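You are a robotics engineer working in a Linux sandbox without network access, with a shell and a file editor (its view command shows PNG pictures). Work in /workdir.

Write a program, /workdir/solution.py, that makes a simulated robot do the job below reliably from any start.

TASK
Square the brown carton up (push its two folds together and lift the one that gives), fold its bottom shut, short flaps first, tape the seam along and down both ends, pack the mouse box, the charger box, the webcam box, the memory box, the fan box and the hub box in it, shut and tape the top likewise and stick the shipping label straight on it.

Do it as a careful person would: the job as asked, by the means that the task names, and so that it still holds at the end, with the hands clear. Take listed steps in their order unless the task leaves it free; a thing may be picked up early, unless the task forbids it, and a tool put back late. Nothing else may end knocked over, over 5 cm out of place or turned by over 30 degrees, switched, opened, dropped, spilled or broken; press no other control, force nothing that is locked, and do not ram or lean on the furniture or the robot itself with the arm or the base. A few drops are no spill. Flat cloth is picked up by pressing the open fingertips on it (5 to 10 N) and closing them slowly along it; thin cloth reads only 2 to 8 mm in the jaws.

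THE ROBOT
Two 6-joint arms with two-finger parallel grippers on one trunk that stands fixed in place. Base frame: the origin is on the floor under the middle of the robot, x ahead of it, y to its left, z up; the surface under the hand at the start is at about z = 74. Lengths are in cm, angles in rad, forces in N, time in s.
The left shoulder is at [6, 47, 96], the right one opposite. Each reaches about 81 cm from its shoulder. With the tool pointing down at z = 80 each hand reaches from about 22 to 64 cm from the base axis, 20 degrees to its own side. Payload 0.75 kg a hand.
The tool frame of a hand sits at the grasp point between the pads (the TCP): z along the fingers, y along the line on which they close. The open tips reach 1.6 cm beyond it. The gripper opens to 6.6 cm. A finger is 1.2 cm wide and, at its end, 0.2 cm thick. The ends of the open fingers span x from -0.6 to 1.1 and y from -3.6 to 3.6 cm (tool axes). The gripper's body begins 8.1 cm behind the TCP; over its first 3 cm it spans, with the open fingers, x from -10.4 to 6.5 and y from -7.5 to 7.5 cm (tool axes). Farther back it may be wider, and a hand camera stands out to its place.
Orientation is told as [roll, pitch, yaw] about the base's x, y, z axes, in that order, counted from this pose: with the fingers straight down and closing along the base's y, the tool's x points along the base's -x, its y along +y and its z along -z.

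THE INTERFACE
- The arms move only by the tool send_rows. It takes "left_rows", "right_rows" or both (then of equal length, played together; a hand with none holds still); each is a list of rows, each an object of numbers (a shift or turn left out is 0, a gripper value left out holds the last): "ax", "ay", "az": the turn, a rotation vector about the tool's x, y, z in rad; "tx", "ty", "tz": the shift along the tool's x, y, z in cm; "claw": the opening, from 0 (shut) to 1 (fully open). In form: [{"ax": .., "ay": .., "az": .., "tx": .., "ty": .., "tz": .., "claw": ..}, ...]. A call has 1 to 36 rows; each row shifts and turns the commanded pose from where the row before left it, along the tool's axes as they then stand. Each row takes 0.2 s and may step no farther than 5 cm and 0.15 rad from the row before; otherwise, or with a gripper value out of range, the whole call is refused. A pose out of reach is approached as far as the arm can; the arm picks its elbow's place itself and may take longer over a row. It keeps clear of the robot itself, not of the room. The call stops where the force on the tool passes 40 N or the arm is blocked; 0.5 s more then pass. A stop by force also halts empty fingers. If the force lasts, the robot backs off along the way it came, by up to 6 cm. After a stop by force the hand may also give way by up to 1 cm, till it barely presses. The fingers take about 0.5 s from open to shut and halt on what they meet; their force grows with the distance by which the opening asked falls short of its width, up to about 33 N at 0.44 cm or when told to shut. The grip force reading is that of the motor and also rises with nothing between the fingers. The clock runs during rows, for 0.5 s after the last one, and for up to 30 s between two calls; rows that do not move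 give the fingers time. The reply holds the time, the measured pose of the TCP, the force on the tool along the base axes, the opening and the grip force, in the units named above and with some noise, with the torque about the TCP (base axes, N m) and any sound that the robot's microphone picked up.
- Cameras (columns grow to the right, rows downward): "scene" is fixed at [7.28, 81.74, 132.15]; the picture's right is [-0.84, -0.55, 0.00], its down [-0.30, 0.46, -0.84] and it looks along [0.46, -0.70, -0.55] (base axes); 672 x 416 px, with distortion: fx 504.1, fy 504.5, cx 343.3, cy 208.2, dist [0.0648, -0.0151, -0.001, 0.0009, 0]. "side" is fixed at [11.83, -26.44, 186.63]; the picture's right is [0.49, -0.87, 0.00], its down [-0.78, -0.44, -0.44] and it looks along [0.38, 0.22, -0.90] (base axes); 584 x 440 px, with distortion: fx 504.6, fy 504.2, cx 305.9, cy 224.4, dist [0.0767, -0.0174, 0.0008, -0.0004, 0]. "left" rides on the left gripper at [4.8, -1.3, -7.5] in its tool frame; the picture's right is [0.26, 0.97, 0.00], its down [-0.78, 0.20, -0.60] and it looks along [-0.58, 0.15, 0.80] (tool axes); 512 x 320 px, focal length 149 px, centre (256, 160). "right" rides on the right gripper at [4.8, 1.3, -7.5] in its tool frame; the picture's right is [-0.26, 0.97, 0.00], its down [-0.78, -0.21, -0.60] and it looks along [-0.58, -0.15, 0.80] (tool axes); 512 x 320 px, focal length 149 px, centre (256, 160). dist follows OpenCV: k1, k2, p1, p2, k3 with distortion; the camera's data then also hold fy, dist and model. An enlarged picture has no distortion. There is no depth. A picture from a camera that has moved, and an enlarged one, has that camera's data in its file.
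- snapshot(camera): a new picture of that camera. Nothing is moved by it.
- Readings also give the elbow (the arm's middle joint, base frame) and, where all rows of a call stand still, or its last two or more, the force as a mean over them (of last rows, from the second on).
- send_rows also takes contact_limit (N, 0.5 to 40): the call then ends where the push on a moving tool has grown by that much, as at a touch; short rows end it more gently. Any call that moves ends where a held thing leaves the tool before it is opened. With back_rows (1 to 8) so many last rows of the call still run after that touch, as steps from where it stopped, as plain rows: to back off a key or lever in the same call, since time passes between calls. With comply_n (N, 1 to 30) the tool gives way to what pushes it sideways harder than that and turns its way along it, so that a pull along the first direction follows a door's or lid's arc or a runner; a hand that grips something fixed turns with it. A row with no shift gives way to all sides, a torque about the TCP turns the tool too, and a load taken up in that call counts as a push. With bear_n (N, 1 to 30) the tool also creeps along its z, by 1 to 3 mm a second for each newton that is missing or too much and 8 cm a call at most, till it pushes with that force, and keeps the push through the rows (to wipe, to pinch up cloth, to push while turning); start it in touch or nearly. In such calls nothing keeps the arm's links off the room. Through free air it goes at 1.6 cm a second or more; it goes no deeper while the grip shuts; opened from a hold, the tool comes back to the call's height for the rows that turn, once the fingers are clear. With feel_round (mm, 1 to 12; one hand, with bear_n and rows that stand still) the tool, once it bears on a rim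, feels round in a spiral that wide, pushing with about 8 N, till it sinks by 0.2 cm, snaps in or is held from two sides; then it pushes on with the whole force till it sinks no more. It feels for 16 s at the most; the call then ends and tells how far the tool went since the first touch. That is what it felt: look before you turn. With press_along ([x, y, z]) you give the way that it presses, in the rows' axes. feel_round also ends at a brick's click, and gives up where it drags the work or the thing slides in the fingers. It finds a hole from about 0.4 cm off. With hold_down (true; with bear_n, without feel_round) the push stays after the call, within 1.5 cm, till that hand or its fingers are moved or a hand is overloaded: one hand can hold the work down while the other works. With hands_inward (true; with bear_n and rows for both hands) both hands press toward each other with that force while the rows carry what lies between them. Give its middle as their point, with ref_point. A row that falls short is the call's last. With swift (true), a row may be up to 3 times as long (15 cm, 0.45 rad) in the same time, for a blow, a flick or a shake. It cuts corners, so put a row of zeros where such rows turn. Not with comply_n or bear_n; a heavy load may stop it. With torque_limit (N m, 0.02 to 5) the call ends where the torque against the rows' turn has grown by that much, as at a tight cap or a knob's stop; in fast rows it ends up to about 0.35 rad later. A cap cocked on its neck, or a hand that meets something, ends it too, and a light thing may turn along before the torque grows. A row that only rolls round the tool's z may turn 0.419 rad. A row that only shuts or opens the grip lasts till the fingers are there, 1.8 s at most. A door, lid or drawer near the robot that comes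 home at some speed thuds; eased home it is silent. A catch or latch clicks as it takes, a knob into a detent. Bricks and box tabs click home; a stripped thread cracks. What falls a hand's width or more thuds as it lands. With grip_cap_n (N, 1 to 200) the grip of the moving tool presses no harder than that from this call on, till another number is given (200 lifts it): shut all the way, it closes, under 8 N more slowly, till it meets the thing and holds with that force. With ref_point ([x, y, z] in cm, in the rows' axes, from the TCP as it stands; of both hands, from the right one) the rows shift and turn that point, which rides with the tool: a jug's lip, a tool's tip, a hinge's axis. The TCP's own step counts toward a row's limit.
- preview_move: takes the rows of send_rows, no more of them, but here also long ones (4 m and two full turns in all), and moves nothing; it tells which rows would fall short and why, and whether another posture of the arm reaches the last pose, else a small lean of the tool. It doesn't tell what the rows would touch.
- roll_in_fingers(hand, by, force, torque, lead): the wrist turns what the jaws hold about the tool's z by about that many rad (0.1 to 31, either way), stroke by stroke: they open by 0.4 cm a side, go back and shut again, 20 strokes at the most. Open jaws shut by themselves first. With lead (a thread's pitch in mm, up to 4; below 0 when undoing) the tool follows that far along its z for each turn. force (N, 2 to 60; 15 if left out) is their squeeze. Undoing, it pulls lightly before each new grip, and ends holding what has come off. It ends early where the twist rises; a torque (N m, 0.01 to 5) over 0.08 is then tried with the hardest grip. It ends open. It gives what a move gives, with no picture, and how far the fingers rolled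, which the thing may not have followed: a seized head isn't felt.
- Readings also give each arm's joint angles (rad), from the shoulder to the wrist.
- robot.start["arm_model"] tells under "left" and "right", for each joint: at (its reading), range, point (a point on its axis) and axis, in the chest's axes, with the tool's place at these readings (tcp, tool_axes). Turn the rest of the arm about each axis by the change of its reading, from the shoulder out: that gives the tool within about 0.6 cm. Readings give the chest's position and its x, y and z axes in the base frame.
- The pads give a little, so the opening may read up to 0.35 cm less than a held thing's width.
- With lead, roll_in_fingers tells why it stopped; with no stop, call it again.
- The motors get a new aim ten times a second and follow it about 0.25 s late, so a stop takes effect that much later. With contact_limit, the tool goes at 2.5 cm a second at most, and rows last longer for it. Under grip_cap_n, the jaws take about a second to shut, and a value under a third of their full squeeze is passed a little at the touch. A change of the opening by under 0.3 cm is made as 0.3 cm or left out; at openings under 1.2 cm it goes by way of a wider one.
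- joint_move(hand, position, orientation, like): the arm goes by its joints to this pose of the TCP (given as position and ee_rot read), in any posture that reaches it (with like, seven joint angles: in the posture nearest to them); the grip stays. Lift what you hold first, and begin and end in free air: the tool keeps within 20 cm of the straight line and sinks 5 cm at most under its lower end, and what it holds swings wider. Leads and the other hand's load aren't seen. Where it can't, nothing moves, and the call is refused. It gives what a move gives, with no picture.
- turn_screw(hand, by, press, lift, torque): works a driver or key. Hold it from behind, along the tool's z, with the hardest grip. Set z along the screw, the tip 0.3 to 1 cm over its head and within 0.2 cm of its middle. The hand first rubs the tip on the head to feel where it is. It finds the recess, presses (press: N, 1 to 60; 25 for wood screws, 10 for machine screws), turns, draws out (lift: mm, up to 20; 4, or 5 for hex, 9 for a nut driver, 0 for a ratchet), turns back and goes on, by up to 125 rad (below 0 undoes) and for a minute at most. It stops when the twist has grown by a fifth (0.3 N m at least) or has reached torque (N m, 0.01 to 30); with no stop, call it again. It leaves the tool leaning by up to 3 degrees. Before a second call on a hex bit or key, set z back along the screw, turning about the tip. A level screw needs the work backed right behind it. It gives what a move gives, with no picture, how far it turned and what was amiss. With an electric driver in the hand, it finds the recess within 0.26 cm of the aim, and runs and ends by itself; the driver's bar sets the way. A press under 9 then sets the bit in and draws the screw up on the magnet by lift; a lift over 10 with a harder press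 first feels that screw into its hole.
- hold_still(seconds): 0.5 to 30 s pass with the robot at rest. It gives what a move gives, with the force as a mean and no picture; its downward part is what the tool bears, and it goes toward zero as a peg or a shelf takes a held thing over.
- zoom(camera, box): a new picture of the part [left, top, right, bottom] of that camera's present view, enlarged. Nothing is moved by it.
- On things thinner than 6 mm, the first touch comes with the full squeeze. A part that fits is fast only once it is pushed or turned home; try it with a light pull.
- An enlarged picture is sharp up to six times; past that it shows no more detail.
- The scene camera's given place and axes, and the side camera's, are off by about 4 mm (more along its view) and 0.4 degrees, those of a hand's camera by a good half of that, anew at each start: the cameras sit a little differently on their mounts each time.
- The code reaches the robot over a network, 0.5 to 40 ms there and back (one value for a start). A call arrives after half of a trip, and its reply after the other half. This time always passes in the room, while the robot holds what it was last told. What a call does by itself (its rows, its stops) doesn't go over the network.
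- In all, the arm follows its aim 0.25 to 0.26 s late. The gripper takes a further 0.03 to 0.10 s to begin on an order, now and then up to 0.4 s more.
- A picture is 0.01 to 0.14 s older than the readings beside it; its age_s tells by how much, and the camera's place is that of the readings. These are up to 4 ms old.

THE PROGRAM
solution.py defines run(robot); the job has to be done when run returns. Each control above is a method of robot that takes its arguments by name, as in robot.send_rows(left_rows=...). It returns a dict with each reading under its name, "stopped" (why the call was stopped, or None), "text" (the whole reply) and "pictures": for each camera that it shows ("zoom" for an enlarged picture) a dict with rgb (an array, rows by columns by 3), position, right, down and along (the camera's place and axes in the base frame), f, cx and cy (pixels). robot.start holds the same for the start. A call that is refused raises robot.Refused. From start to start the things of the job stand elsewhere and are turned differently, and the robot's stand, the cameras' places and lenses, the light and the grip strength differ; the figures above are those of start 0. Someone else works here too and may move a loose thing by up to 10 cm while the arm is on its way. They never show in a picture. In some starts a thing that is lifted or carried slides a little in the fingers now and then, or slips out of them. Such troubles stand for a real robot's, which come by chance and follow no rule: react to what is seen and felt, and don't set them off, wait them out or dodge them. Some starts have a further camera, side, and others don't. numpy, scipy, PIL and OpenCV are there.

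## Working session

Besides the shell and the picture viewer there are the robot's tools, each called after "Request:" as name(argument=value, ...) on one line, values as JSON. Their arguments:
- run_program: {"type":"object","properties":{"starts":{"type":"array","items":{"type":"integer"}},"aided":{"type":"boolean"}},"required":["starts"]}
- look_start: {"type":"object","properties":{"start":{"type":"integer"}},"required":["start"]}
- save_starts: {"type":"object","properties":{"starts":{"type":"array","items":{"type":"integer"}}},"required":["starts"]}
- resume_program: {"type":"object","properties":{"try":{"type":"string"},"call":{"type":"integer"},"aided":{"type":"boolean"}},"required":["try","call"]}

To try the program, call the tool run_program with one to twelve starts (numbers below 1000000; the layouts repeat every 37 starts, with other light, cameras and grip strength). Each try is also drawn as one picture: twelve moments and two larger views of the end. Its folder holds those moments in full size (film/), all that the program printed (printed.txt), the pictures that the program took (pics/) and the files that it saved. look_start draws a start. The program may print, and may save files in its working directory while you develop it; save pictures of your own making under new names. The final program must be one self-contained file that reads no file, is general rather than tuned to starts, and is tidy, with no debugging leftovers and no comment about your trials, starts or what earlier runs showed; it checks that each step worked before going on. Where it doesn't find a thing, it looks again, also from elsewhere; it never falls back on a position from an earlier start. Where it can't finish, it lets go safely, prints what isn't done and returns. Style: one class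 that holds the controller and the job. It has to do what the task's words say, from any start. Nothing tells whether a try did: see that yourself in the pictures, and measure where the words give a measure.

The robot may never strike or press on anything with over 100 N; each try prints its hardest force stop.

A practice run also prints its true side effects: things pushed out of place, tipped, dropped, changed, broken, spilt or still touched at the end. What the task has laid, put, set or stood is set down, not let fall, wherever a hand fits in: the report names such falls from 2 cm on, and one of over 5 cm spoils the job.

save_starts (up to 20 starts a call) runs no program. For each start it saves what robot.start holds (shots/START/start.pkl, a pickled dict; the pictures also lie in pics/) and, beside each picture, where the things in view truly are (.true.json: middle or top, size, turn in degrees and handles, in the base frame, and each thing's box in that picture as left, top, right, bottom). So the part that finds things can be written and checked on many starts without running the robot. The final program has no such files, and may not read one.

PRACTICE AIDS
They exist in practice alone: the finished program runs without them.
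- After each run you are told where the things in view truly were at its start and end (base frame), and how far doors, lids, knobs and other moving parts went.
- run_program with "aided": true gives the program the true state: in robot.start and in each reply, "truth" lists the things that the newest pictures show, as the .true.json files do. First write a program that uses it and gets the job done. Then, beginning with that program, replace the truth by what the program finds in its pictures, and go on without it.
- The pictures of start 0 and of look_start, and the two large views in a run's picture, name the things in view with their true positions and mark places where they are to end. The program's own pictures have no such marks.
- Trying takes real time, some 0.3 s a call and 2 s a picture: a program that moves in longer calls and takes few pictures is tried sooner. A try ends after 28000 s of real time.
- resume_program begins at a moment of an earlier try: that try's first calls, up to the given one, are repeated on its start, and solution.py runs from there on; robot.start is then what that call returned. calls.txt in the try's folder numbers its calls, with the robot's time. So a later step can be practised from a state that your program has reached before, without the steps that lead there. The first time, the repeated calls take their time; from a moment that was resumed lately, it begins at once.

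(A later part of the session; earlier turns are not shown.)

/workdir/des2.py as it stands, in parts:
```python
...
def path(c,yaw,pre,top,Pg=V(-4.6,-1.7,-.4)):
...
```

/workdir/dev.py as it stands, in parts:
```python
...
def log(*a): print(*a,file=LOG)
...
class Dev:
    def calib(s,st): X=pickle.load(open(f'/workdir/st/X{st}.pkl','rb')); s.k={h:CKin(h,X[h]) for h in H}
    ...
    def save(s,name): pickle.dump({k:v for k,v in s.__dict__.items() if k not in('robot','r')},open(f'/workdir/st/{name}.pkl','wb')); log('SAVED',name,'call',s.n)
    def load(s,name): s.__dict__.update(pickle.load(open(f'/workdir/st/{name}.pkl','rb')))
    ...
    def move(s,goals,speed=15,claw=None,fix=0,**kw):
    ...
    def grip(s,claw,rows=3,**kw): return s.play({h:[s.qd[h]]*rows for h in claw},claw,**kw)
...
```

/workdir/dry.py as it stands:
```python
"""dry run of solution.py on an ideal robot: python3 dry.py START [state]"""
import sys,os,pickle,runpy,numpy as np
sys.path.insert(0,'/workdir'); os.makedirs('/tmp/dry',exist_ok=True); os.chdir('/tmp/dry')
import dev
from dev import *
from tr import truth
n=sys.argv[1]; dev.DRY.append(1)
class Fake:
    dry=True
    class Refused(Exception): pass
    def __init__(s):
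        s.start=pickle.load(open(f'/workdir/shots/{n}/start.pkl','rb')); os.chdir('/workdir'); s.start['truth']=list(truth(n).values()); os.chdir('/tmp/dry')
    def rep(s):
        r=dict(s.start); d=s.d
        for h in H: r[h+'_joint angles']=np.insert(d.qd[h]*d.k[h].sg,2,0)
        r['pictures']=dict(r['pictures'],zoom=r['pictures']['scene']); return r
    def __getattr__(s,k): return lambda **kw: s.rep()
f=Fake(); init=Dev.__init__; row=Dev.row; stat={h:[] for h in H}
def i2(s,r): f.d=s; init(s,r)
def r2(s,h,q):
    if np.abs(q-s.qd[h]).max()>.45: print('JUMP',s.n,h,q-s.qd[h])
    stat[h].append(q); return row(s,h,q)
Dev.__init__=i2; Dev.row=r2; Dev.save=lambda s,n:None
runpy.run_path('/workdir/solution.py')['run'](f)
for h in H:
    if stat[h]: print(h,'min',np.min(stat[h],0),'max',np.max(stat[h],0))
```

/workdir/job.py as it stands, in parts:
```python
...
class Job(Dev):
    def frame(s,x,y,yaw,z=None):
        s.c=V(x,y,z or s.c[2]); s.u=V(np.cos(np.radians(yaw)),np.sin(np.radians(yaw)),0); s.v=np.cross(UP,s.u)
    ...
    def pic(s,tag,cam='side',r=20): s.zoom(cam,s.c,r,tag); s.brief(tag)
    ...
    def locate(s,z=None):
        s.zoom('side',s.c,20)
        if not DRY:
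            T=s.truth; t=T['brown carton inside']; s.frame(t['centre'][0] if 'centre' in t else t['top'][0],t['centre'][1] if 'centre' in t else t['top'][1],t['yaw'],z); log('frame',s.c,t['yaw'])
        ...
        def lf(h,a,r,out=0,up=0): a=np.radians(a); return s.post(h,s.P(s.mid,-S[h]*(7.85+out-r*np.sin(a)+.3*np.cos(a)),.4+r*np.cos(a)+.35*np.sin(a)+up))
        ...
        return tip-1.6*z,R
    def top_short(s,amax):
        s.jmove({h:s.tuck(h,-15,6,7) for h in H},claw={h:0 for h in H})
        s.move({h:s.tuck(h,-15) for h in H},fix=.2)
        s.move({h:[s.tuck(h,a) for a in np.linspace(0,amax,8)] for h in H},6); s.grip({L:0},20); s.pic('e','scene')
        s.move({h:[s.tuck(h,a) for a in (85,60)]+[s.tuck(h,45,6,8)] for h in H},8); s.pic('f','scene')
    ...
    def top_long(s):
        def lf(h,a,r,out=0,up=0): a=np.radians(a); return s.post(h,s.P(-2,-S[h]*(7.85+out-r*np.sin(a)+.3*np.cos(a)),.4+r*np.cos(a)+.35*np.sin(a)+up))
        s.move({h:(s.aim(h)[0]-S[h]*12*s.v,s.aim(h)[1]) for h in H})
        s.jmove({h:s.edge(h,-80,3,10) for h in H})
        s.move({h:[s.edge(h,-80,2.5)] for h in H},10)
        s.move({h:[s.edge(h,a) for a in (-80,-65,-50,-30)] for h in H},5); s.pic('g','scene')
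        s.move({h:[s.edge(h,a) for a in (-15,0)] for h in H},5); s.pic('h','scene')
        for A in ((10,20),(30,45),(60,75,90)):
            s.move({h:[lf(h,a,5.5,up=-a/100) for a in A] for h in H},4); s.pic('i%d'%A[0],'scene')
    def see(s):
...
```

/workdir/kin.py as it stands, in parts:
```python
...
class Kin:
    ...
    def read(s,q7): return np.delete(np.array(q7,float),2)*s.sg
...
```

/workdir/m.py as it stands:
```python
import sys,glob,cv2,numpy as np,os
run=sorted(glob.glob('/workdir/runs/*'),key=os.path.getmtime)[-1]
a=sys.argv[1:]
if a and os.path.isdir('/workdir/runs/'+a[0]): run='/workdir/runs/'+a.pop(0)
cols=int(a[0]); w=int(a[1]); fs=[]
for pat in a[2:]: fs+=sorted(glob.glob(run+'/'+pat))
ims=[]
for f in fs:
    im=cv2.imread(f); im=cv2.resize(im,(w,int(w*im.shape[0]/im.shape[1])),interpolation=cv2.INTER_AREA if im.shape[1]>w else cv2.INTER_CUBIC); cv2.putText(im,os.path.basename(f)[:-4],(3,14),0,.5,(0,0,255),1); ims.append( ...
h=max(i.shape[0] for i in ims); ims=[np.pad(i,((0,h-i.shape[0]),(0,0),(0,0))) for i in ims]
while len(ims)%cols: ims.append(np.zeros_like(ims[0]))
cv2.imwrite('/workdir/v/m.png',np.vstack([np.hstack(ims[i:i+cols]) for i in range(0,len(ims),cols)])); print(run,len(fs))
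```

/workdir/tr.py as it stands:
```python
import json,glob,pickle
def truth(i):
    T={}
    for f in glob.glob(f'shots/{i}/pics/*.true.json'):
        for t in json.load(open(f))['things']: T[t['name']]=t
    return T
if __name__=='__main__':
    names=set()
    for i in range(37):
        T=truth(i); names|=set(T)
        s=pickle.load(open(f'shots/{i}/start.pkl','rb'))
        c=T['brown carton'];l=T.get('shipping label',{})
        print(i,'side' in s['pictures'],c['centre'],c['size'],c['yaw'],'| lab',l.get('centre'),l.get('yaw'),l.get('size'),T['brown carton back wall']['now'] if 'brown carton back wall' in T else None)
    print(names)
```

```bash
cd /workdir && ./lg | cut -c1-190 | grep -v '^on\|^down'; python3 m.py 4 400 'a.png' '[e-h].png' 'i?*.png'
```

```text
mouse [0. 0. 0. 0. 1.] 5.45
memory [0. 0. 0. 0. 1.] 4.03
webcam [-0.21 -0.26  0.    0.    1.  ] 5.35
a n 259 l e[ 0.5  0.6 -0.2] F[ 5  6 -4] | r e[ 0.7 -0.7  0.1] F[ -3 -12   0] [39.1, -9.5, 92.9] 78.0 91 kbf=90 ktf=1 kw=90 fbf=90 ftf=1 rbf=90 rw=90
a2 n 262 l e[-0.  -0.  -0.2] F[ 4 -2 -5] | r e[ 0.1 -0.2 -0.1] F[ 3  3 -4] [39.0, -9.6, 85.4] -90.0 90 kbf=90 ktf=1 kw=90 fbf=90 ftf=1 lbf=90 rbf=90
b n 269 l e[ 0.5  0.6 -0.3] F[ 5  8 -6] | r e[ 0.6 -0.7 -0.5] F[ 3 -7 -4] [36.3, -4.2, 88.6] 179.0 89 kbf=90 ktf=1 kw=90 fbf=90 ftf=1 rbf=90 rw=90
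b2 n 272 l e[-0.1  0.  -0.4] F[ 4 -1 -6] | r e[ 0.1 -0.1 -0.2] F[ 4  3 -5] [36.3, -4.3, 79.2] 180.0 90 kbf=90 ktf=1 kw=90 fbf=90 ftf=1 rbf=90 rw=90
frame [36.3  3.9 83.9] 180.0
c n 279 l e[ 0.1 -0.1  0.1] F[1 2 6] | r e[0.2 0.1 0.3] F[-3 -3  5] [36.4, -4.4, 79.2] 180.0 90 kbf=90 ktf=-134 kw=90 fbf=90 ftf=-136 lbf=90 rbf=90
d n 281 l e[-0.   0.1 -0.3] F[ 0  0 -4] | r e[ 0.1 -0.1 -0.2] F[ 0  0 -3] [36.4, -4.4, 79.2] 180.0 90 ktf=-78 kw=90 fbf=90 ftf=-79 ltf=1 rtf=-0 rw=90
SAVED u2 call 282
mouse [ 0.   0.   0.  -1.8  1. ] 5.45
set n 293 l e[-0.1  0.1  0. ] F[ 2 -1  2] | r e[-0.2 -0.2  0.1] F[2 2 1] [37.3, -3.5, 79.2] 180.0 90 kbf=90 ktf=-78 kw=90 fbf=90 lbf=90 lw=90 rbf=90
mouse [ 4.3  3.7 -0.1] 182.0
webcam [ 0.   0.   0.  -2.4  1. ] 4.92
set n 307 l e[ 0.2 -0.4  3. ] F[ 2  5 39] | r e[-0.3 -0.3  0.3] F[ 1  0 -1] [40.8, -4.0, 79.2] -179.0 90 kbf=90 fbf=90 ftf=-79 lbf=90 rbf=90 rtf=3 rw=90
STOP 308 stopped in row 1 (left hand): the force on the tool passed its limit at 42 N (the readings are from after the stop); the commanded pose is now the measured one
webcam [ 4.8 -4.  -0.1] 181.0
charger [ 0.   0.   0.  -2.1  1. ] 4.75
set n 322 l e[ 0.6 -1.   4.1] F[-6  9 32] | r e[-0.2 -0.2  0.3] F[0 0 0] [38.2, -6.0, 79.2] -180.0 90 kbf=90 kw=90 fbf=90 ftf=-79 rbf=90 rtf=-1 rw=90
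charger [-4.4 -3.   2.7] -39.0
hub [ 0.   0.   0.  -2.4  1. ] 3.5
set n 337 l e[-0.1 -0.2  0.5] F[-2  0 12] | r e[-0.2 -0.2  0.3] F[ 0  1 -1] [37.8, -4.8, 79.2] 179.0 90 kbf=90 ktf=-78 kw=90 fbf=90 rbf=90 rtf=-1 rw=90
hub [-5.2  3.6 -0.1] 177.0
memory [ 0.   0.   0.  -2.1  1. ] 4.03
set n 353 l e[ 0.5 -0.2  1.3] F[ 2 -2 18] | r e[-0.2 -0.3  0.3] F[ 0  1 -1] [37.6, -4.0, 79.2] 179.0 90 kbf=90 kw=90 fbf=90 ftf=-78 rbf=90 rtf=-2 rw=90
memory [-3.6 -3.3  7.1] -9.0
a n 357 l e[ 0.2 -0.   0.1] F[-1  1 -4] | r e[-0.2 -0.3  0.3] F[1 1 0] [37.6, -4.2, 79.2] 179.0 90 ktf=-78 kw=90 ftf=-78 ltf=-1 rbf=90 rtf=-1 rw=90
SAVED u3 call 357
e n 365 l e[-0.7  0.  -1. ] F[-5  0  6] | r e[0.4 0.6 2.4] F[-3 -8 23] [38.5, -4.0, 79.2] 178.0 90 kbf=90 kw=90 fbf=90 lbf=90 ltf=58 rtf=91 rw=90
f n 367 l e[-0.2  0.1 -0.3] F[-1 -1 -4] | r e[ 0.2 -0.1 -0.5] F[ 0  0 -4] [38.5, -4.1, 79.2] 178.0 90 ktf=-78 kw=90 ftf=-78 ltf=34 lw=90 rtf=52 rw=90
g n 372 l e[ 0.3 -0.1  1.1] F[-5  7  1] | r e[ 0.4 -0.4 -0.3] F[-3 -6  0] [38.8, -4.9, 79.2] 178.0 90 ktf=-28 kw=90 fbf=90 ftf=-26 ltf=34 rtf=52 rw=90
h n 374 l e[0.1 0.1 1.1] F[-4  7 -1] | r e[ 0.3 -0.5 -0.4] F[ -5 -10   0] [38.9, -4.7, 79.2] 178.0 90 ktf=3 kw=90 fbf=90 ftf=3 ltf=34 rtf=52 rw=90
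STOP 375 stopped in row 15 (right hand): the force on the tool passed its limit at 40 N (the readings are from after the stop); the commanded pose is now the measured one
i10 n 376 l e[0. 0. 0.] F[0 2 1] | r e[0. 0. 0.] F[-2 -2  0] [39.2, -4.6, 79.2] 179.0 90 ktf=3 kw=90 fbf=90 ftf=3 ltf=34 rtf=52 rw=90
STOP 377 stopped in row 5 (right hand): the force on the tool passed its limit at 45 N (the readings are from after the stop); the commanded pose is now the measured one
i30 n 378 l e[0. 0. 0.] F[2 1 0] | r e[0. 0. 0.] F[ 0 -3 -1] [39.6, -4.5, 79.2] 179.0 90 ktf=3 kw=90 fbf=90 ftf=3 ltf=34 rtf=52 rw=90
STOP 379 stopped in row 5 (right hand): the force on the tool passed its limit at 43 N (the readings are from after the stop); the commanded pose is now the measured one
i60 n 380 l e[0. 0. 0.] F[1 1 0] | r e[0. 0. 0.] F[-1 -1 -1] [39.8, -4.4, 79.2] 179.0 90 ktf=3 kw=90 fbf=90 ftf=2 ltf=34 rtf=52 rw=90
SAVED u4 call 380
/workdir/runs/061_start4 8
```

View /workdir/v/m.png

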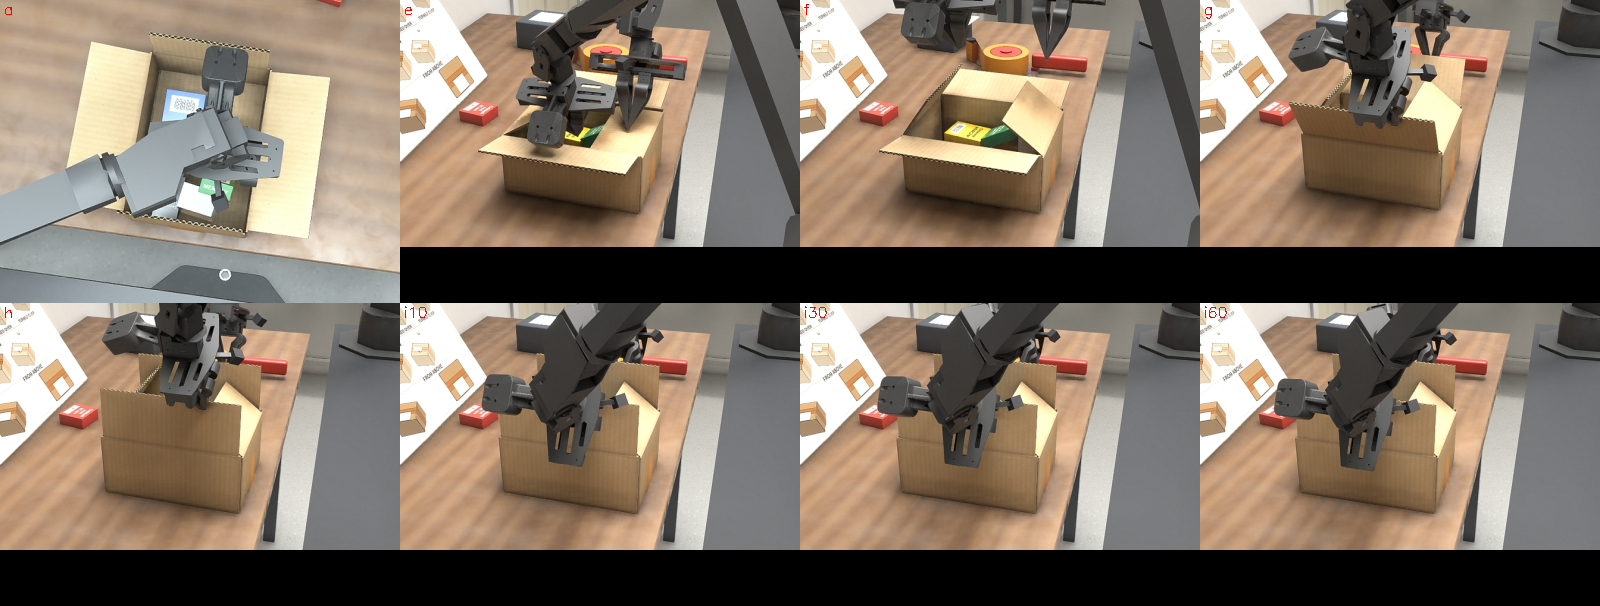

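```bash
cd /workdir
cp st/u2.pkl st/u2_061.pkl
python3 - <<'E'
s=open('job.py').read()
s=s.replace("def top_short(s,amax):","def top_short(s,amax,n=20):").replace("s.grip({L:0},20); s.pic('e','scene')","s.grip({L:0},n); s.pic('e','scene')")
s=s.replace("            s.move({h:[lf(h,a,5.5,up=-a/100) for a in A] for h in H},4); s.pic('i%d'%A[0],'scene')","            ok=s.move({h:[lf(h,a,5.5,up=-a/100) for a in A] for h in H},4); s.pic('i%d'%A[0],'scene')\n            if not ok: break")
open('job.py','w').write(s)
E
cat > solution.py <<E
import sys; sys.path.insert(0,'/workdir')
from job import *
def run(robot):
    d=Job(robot); d.load('u2'); d.calib(4); d.locate(83.9); d.frame(*d.c[:2],np.degrees(np.arctan(d.u[1]/d.u[0])))
    d.top_short(120,10); d.top_short(120,90); d.top_long(); d.save('u4')
E
python3 dry.py 4 2>&1 | tail -3
```

```text
left min [-0.75 -0.05  0.76 -1.83  0.63 -2.23] max [-0.37  0.76  2.26 -0.44  1.34  0.83]
right min [ 0.55 -0.07  1.26  0.12  0.58 -0.65] max [1.21 0.68 2.09 1.66 1.28 2.7 ]
```

Request:
resume_program(try="061_start4", call=282, aided=true)

```text
start 4: the program ran to its end; ended at 647 s after 31 calls; force stops 1, the hardest at 46 N; side effects: parcel back top is still touched; parcel front top is still touched; picture: runs/062_start4/film.png
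truly, at the start (base frame, cm): brown carton middle [44.5, 1.3, 74.2], turned -91.0 degrees; mouse box middle [33.2, 18.3, 75.9], turned -71.0 degrees; brown carton inside top [40.0, 1.3, 82.3], turned -91.0 degrees; charger box middle [42.4, 34.0, 75.7], turned -69.0 degrees; webcam box middle [63.4, 16.1, 76.3], turned -46.0 degrees; memory box middle [45.3, 21.3, 75.0], turned 156.0 degrees; fan box middle [65.4, -11.1, 75.2], turned 79.0 degrees; hub box middle [55.2, 27.7, 75.2], turned -3.0 degrees; shipping label middle [64.2, -56.7, 81.5], turned -97.0 degrees; brown carton back bottom flap middle [35.2, -14.6, 75.1], turned to 0.0 degrees (shut 90.0, open 0.0); brown carton back wall middle [44.3, -14.7, 75.1], turned to 178.0 degrees (shut 90.0, open 0.0); brown carton front bottom flap middle [35.3, 1.4, 74.2], turned to 0.0 degrees (shut 90.0, open 0.0); brown carton left bottom flap middle [35.8, 4.4, 74.8], turned to 0.0 degrees (shut 90.0, open 0.0); brown carton left wall middle [44.5, 4.3, 74.8], turned to 2.0 degrees (shut 90.0, open 0.0); brown carton back top flap middle [53.4, -14.8, 75.1], turned to 0.0 degrees (shut 90.0, open 0.0); brown carton left top flap middle [53.3, 4.2, 74.8], turned to 0.0 degrees (shut 90.0, open 0.0)
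truly, at the end (base frame, cm): brown carton middle [36.6, -4.5, 79.2], turned -179.0 degrees; mouse box middle [36.2, 52.0, 75.9], turned -14.0 degrees; brown carton inside top [36.5, 3.7, 74.8], turned -179.0 degrees; charger box middle [42.4, 34.0, 75.7], turned -69.0 degrees; webcam box middle [52.1, 39.8, 76.3], turned -27.0 degrees; memory box middle [46.2, 49.9, 75.0], turned -166.0 degrees; fan box middle [65.4, -11.1, 75.2], turned 79.0 degrees; hub box middle [55.2, 27.7, 75.2], turned -3.0 degrees; shipping label middle [64.2, -56.7, 81.5], turned -97.0 degrees; brown carton front top flap middle [36.6, -3.9, 88.3], turned to 7.4 degrees (shut 90.0, open 0.0); brown carton back top flap middle [36.4, 11.4, 88.3], turned to 7.2 degrees (shut 90.0, open 0.0); brown carton back wall middle [36.4, 11.9, 79.2], turned to 90.0 degrees (shut 90.0, open 0.0); brown carton right top flap middle [29.2, 3.6, 85.2], turned to 71.5 degrees (shut 90.0, open 0.0); brown carton left top flap middle [43.9, 3.8, 85.3], turned to 70.1 degrees (shut 90.0, open 0.0); brown carton front bottom flap middle [36.6, -0.4, 74.2], turned to 90.0 degrees (shut 90.0, open 0.0); brown carton back bottom flap middle [36.4, 7.8, 74.2], turned to 90.0 degrees (shut 90.0, open 0.0)
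truly, parts that move: brown carton back bottom flap turns from 90 (shut) to 0 (open) degrees: 0 at the start, 0 to 90.1 on the way, 90 at the end; brown carton back wall turns from 90 (shut) to 0 (open) degrees: 178 at the start, 89.9 to 178 on the way, 90 at the end; brown carton front bottom flap turns from 90 (shut) to 0 (open) degrees: 0 at the start, 0 to 90.2 on the way, 90 at the end; brown carton left bottom flap turns from 90 (shut) to 0 (open) degrees: 0 at the start, 0 to 89.9 on the way, 89.8 at the end; brown carton left wall turns from 90 (shut) to 0 (open) degrees: 2 at the start, 2 to 90.1 on the way, 90 at the end; brown carton back top flap turns from 90 (shut) to 0 (open) degrees: 0 at the start, -134.3 to 7.4 on the way, 7.2 at the end; brown carton left top flap turns from 90 (shut) to 0 (open) degrees: 0 at the start, 0 to 116.5 on the way, 70.1 at the end; brown carton right bottom flap turns from 90 (shut) to 0 (open) degrees: 89.9 at the start, 89.8 to 89.9 on the way, 89.8 at the end
```

```bash
cd /workdir && ./lg | cut -c1-190 | grep -v '^on\|^down'
```

```text
frame [36.4  3.8 83.9] 180.0
e n 291 l e[ 0.3 -0.1  0.4] F[-5  4  3] | r e[0.2 0.1 0.4] F[1 2 4] [36.4, -4.2, 79.2] -180.0 90 kw=90 lbf=90 ltf=115 lw=90 rbf=90 rtf=115 rw=90
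f n 293 l e[ 0.1  0.1 -0.4] F[-1  0 -4] | r e[ 0.3 -0.1 -0.2] F[ 0 -1 -4] [36.4, -4.3, 79.2] -179.0 90 ktf=-78 kw=90 ftf=-79 ltf=64 lw=90 rtf=64 rw=90
e n 300 l e[ 0.3 -0.2  0.2] F[-3  2  2] | r e[ 0.  -0.1 -0.1] F[ 0 -1  4] [36.4, -4.4, 79.2] -179.0 90 fbf=90 lbf=90 ltf=116 lw=90 rbf=90 rtf=119 rw=90
f n 302 l e[ 0.1  0.1 -0.2] F[ 0  1 -4] | r e[ 0.2 -0.1 -0.2] F[ 0  0 -4] [36.4, -4.4, 79.2] -179.0 90 ktf=-78 kw=90 ftf=-79 ltf=70 lw=90 rtf=72 rw=90
g n 307 l e[0.3 0.3 0.2] F[-3  8  3] | r e[ 0.5 -0.4  0.2] F[-3 -8  3] [36.7, -4.3, 79.2] -179.0 90 kbf=90 ktf=-28 kw=90 fbf=90 ftf=-30 ltf=70 rtf=72
h n 309 l e[ 0.1  0.3 -0.1] F[-4  7  0] | r e[ 0.3 -0.4 -0. ] F[-4 -8  0] [36.6, -4.3, 79.2] -179.0 90 kbf=90 ktf=4 kw=90 ftf=1 ltf=70 rtf=71 rw=90
i10 n 311 l e[ 0.9  1.3 -0.4] F[-4 26  4] | r e[ 1.4 -1.5 -0.5] F[ -4 -29   5] [36.6, -4.5, 79.2] -179.0 90 kbf=90 ktf=7 kw=90 fbf=90 ftf=8 ltf=70 rtf=71
STOP 312 stopped in row 3 (right hand): the force on the tool passed its limit at 46 N (the readings are from after the stop); the commanded pose is now the measured one
i30 n 313 l e[0. 0. 0.] F[1 2 0] | r e[0. 0. 0.] F[ 1 -1 -1] [36.6, -4.5, 79.2] -179.0 90 kbf=90 ktf=7 kw=90 fbf=90 ftf=7 ltf=70 rtf=72
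SAVED u4 call 313
```

```bash
cd /workdir
cat > solution.py <<E
import sys; sys.path.insert(0,'/workdir')
from job import *
def run(robot):
    d=Job(robot); d.load('u2_061'); d.calib(4); d.locate(83.9); d.frame(*d.c[:2],np.degrees(np.arctan(d.u[1]/d.u[0])))
    d.top_short(132,60); log([(t['name'][13:],t.get('size'),t.get('pivot'),t.get('centre')) for t in d.r['truth'] if 'carton' in t['name']]); d.top_long(); d.save('u4')
E
python3 dry.py 4 2>&1 | tail -3
```

```text
left min [-0.75 -0.05  0.76 -1.83  0.63 -2.23] max [-0.37  0.76  2.26 -0.44  1.34  0.83]
right min [ 0.55 -0.07  1.26  0.12  0.58 -0.65] max [1.21 0.69 2.09 1.66 1.28 2.7 ]
```

Request:
resume_program(try="061_start4", call=282, aided=true)

```text
start 4: the program ran to its end; ended at 629 s after 23 calls; force stops 1, the hardest at 43 N; side effects: parcel back top is still touched; parcel front top is still touched; picture: runs/063_start4/film.png
truly, at the start (base frame, cm): brown carton middle [44.5, 1.3, 74.2], turned -91.0 degrees; mouse box middle [33.2, 18.3, 75.9], turned -71.0 degrees; brown carton inside top [40.0, 1.3, 82.3], turned -91.0 degrees; charger box middle [42.4, 34.0, 75.7], turned -69.0 degrees; webcam box middle [63.4, 16.1, 76.3], turned -46.0 degrees; memory box middle [45.3, 21.3, 75.0], turned 156.0 degrees; fan box middle [65.4, -11.1, 75.2], turned 79.0 degrees; hub box middle [55.2, 27.7, 75.2], turned -3.0 degrees; shipping label middle [64.2, -56.7, 81.5], turned -97.0 degrees; brown carton back bottom flap middle [35.2, -14.6, 75.1], turned to 0.0 degrees (shut 90.0, open 0.0); brown carton back wall middle [44.3, -14.7, 75.1], turned to 178.0 degrees (shut 90.0, open 0.0); brown carton front bottom flap middle [35.3, 1.4, 74.2], turned to 0.0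 degrees (shut 90.0, open 0.0); brown carton left bottom flap middle [35.8, 4.4, 74.8], turned to 0.0 degrees (shut 90.0, open 0.0); brown carton left wall middle [44.5, 4.3, 74.8], turned to 2.0 degrees (shut 90.0, open 0.0); brown carton back top flap middle [53.4, -14.8, 75.1], turned to 0.0 degrees (shut 90.0, open 0.0); brown carton left top flap middle [53.3, 4.2, 74.8], turned to 0.0 degrees (shut 90.0, open 0.0)
truly, at the end (base frame, cm): brown carton middle [36.6, -4.5, 79.2], turned -180.0 degrees; mouse box middle [36.2, 52.0, 75.9], turned -14.0 degrees; brown carton inside top [36.6, 3.6, 74.8], turned -180.0 degrees; charger box middle [42.4, 34.0, 75.7], turned -69.0 degrees; webcam box middle [52.1, 39.8, 76.3], turned -27.0 degrees; memory box middle [46.2, 49.9, 75.0], turned -166.0 degrees; fan box middle [65.4, -11.1, 75.2], turned 79.0 degrees; hub box middle [55.2, 27.7, 75.2], turned -3.0 degrees; shipping label middle [64.2, -56.7, 81.5], turned -97.0 degrees; brown carton front top flap middle [36.6, -3.7, 88.3], turned to 11.7 degrees (shut 90.0, open 0.0); brown carton back top flap middle [36.6, 11.1, 88.3], turned to 10.9 degrees (shut 90.0, open 0.0); brown carton back wall middle [36.6, 11.8, 79.2], turned to 90.0 degrees (shut 90.0, open 0.0); brown carton right top flap middle [29.4, 3.6, 84.7], turned to 78.8 degrees (shut 90.0, open 0.0); brown carton left top flap middle [43.9, 3.7, 84.8], turned to 76.8 degrees (shut 90.0, open 0.0); brown carton front bottom flap middle [36.6, -0.5, 74.2], turned to 90.0 degrees (shut 90.0, open 0.0); brown carton back bottom flap middle [36.6, 7.8, 74.2], turned to 90.0 degrees (shut 90.0, open 0.0)
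truly, parts that move: brown carton back bottom flap turns from 90 (shut) to 0 (open) degrees: 0 at the start, 0 to 90 on the way, 90 at the end; brown carton back wall turns from 90 (shut) to 0 (open) degrees: 178 at the start, 90 to 178 on the way, 90 at the end; brown carton front bottom flap turns from 90 (shut) to 0 (open) degrees: 0 at the start, 0 to 90.1 on the way, 90 at the end; brown carton left bottom flap turns from 90 (shut) to 0 (open) degrees: 0 at the start, 0 to 89.9 on the way, 89.8 at the end; brown carton left wall turns from 90 (shut) to 0 (open) degrees: 2 at the start, 2 to 90 on the way, 90 at the end; brown carton back top flap turns from 90 (shut) to 0 (open) degrees: 0 at the start, -78.4 to 11.1 on the way, 10.9 at the end; brown carton left top flap turns from 90 (shut) to 0 (open) degrees: 0 at the start, 0 to 126.9 on the way, 76.8 at the end; brown carton right top flap turns from 90 (shut) to 0 (open) degrees: -0 at the start, -0 to 131.1 on the way, 78.8 at the end
```

```bash
cd /workdir && ./lg | cut -c1-890 | grep -v '^on\|^down'
```

```text
frame [36.4  3.8 83.9] 180.0
e n 292 l e[ 0.3 -0.2  0.3] F[-4  3  3] | r e[ 0.1 -0.1  0.1] F[1 0 4] [36.5, -4.3, 79.2] 180.0 90 fbf=90 lbf=90 ltf=127 lw=90 rbf=90 rtf=131 rw=90
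f n 294 l e[ 0.1 -0.  -0.4] F[ 0  1 -3] | r e[ 0.2 -0.2 -0.3] F[ 0 -1 -4] [36.5, -4.3, 79.2] 180.0 90 ktf=-78 kw=90 ftf=-79 ltf=76 lw=90 rtf=79 rw=90
[('', [22.0, 10.1, 0.4], None, [36.5, -4.3, 79.2]), ('inside', [20.8, 14.8], None, None), ('right top flap', None, [25.3, 4.0, 83.9], [29.3, 4.0, 84.7]), ('left top flap', None, [47.7, 3.9, 83.9], [43.8, 3.9, 84.9]), ('front top flap', None, [36.5, -4.3, 84.3], [36.4, -8.2, 85.1]), ('right wall', None, [25.5, -4.0, 79.2], [25.3, 4.0, 79.2]), ('back top flap', None, [36.6, 12.1, 84.3], [36.6, 16.1, 85.1]), ('left wall', None, [47.6, 11.9, 79.2], [47.7, 3.9, 79.2]), ('back wall', None, [25.6, 12.0, 79.2], [36.6, 12.1, 79.2])]
g n 299 l e[0.2 0.2 0.1] F[-6  7  2] | r e[ 0.5 -0.5  0.2] F[-3 -8  2] [36.7, -4.4, 79.2] -180.0 90 kbf=90 ktf=-27 kw=90 fbf=90 ftf=-30 ltf=76 rtf=79
h n 301 l e[ 0.1  0.3 -0.2] F[-5  7 -2] | r e[ 0.2 -0.4  0. ] F[-5 -8  0] [36.7, -4.4, 79.2] -180.0 90 ktf=3 kw=90 fbf=90 ftf=1 ltf=76 rtf=79 rw=90
i10 n 303 l e[ 0.8  0.9 -0.2] F[-4 23  5] | r e[ 1.1 -1.1 -0.2] F[ -5 -23   5] [36.6, -4.6, 79.2] -180.0 90 kbf=90 ktf=11 kw=90 fbf=90 ftf=12 ltf=76 rtf=79
STOP 304 stopped in row 4 (left hand): the force on the tool passed its limit at 43 N (the readings are from after the stop); the commanded pose is now the measured one
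i30 n 305 l e[0. 0. 0.] F[3 2 0] | r e[0. 0. 0.] F[ 3 -2 -2] [36.6, -4.5, 79.2] -180.0 90 kbf=90 ktf=11 kw=90 fbf=90 ftf=12 ltf=77 rtf=79
SAVED u4 call 305
```

```bash
cd /workdir && ls && wc -l *.py
```

```text
__pycache__
an1.py
an1b.py
an2.py
an3.py
an4.py
an5.py
cal.py
cal2.py
cal3.py
camerr.py
des2.py
design.py
dev.py
dry.py
gg.py
grasp.py
job.py
kin.py
lay.py
lg
lib0.py
log.txt
m.py
mkx.py
mont.py
ortho.py
pics
reach.py
runs
s_flap.py
s_tape.py
s_turn.py
shots
solution.py
st
start0
tr.py
tr2.py
v
   27 an1.py
    8 an1b.py
   27 an2.py
   21 an3.py
   10 an4.py
   25 an5.py
   45 cal.py
   58 cal2.py
   59 cal3.py
   28 camerr.py
   23 des2.py
   38 design.py
  145 dev.py
   26 dry.py
    9 gg.py
   48 grasp.py
  130 job.py
   50 kin.py
   19 lay.py
    9 lib0.py
   12 m.py
    8 mkx.py
   12 mont.py
   20 ortho.py
   13 reach.py
   17 s_flap.py
   24 s_tape.py
   23 s_turn.py
    5 solution.py
   14 tr.py
   13 tr2.py
  966 total
```

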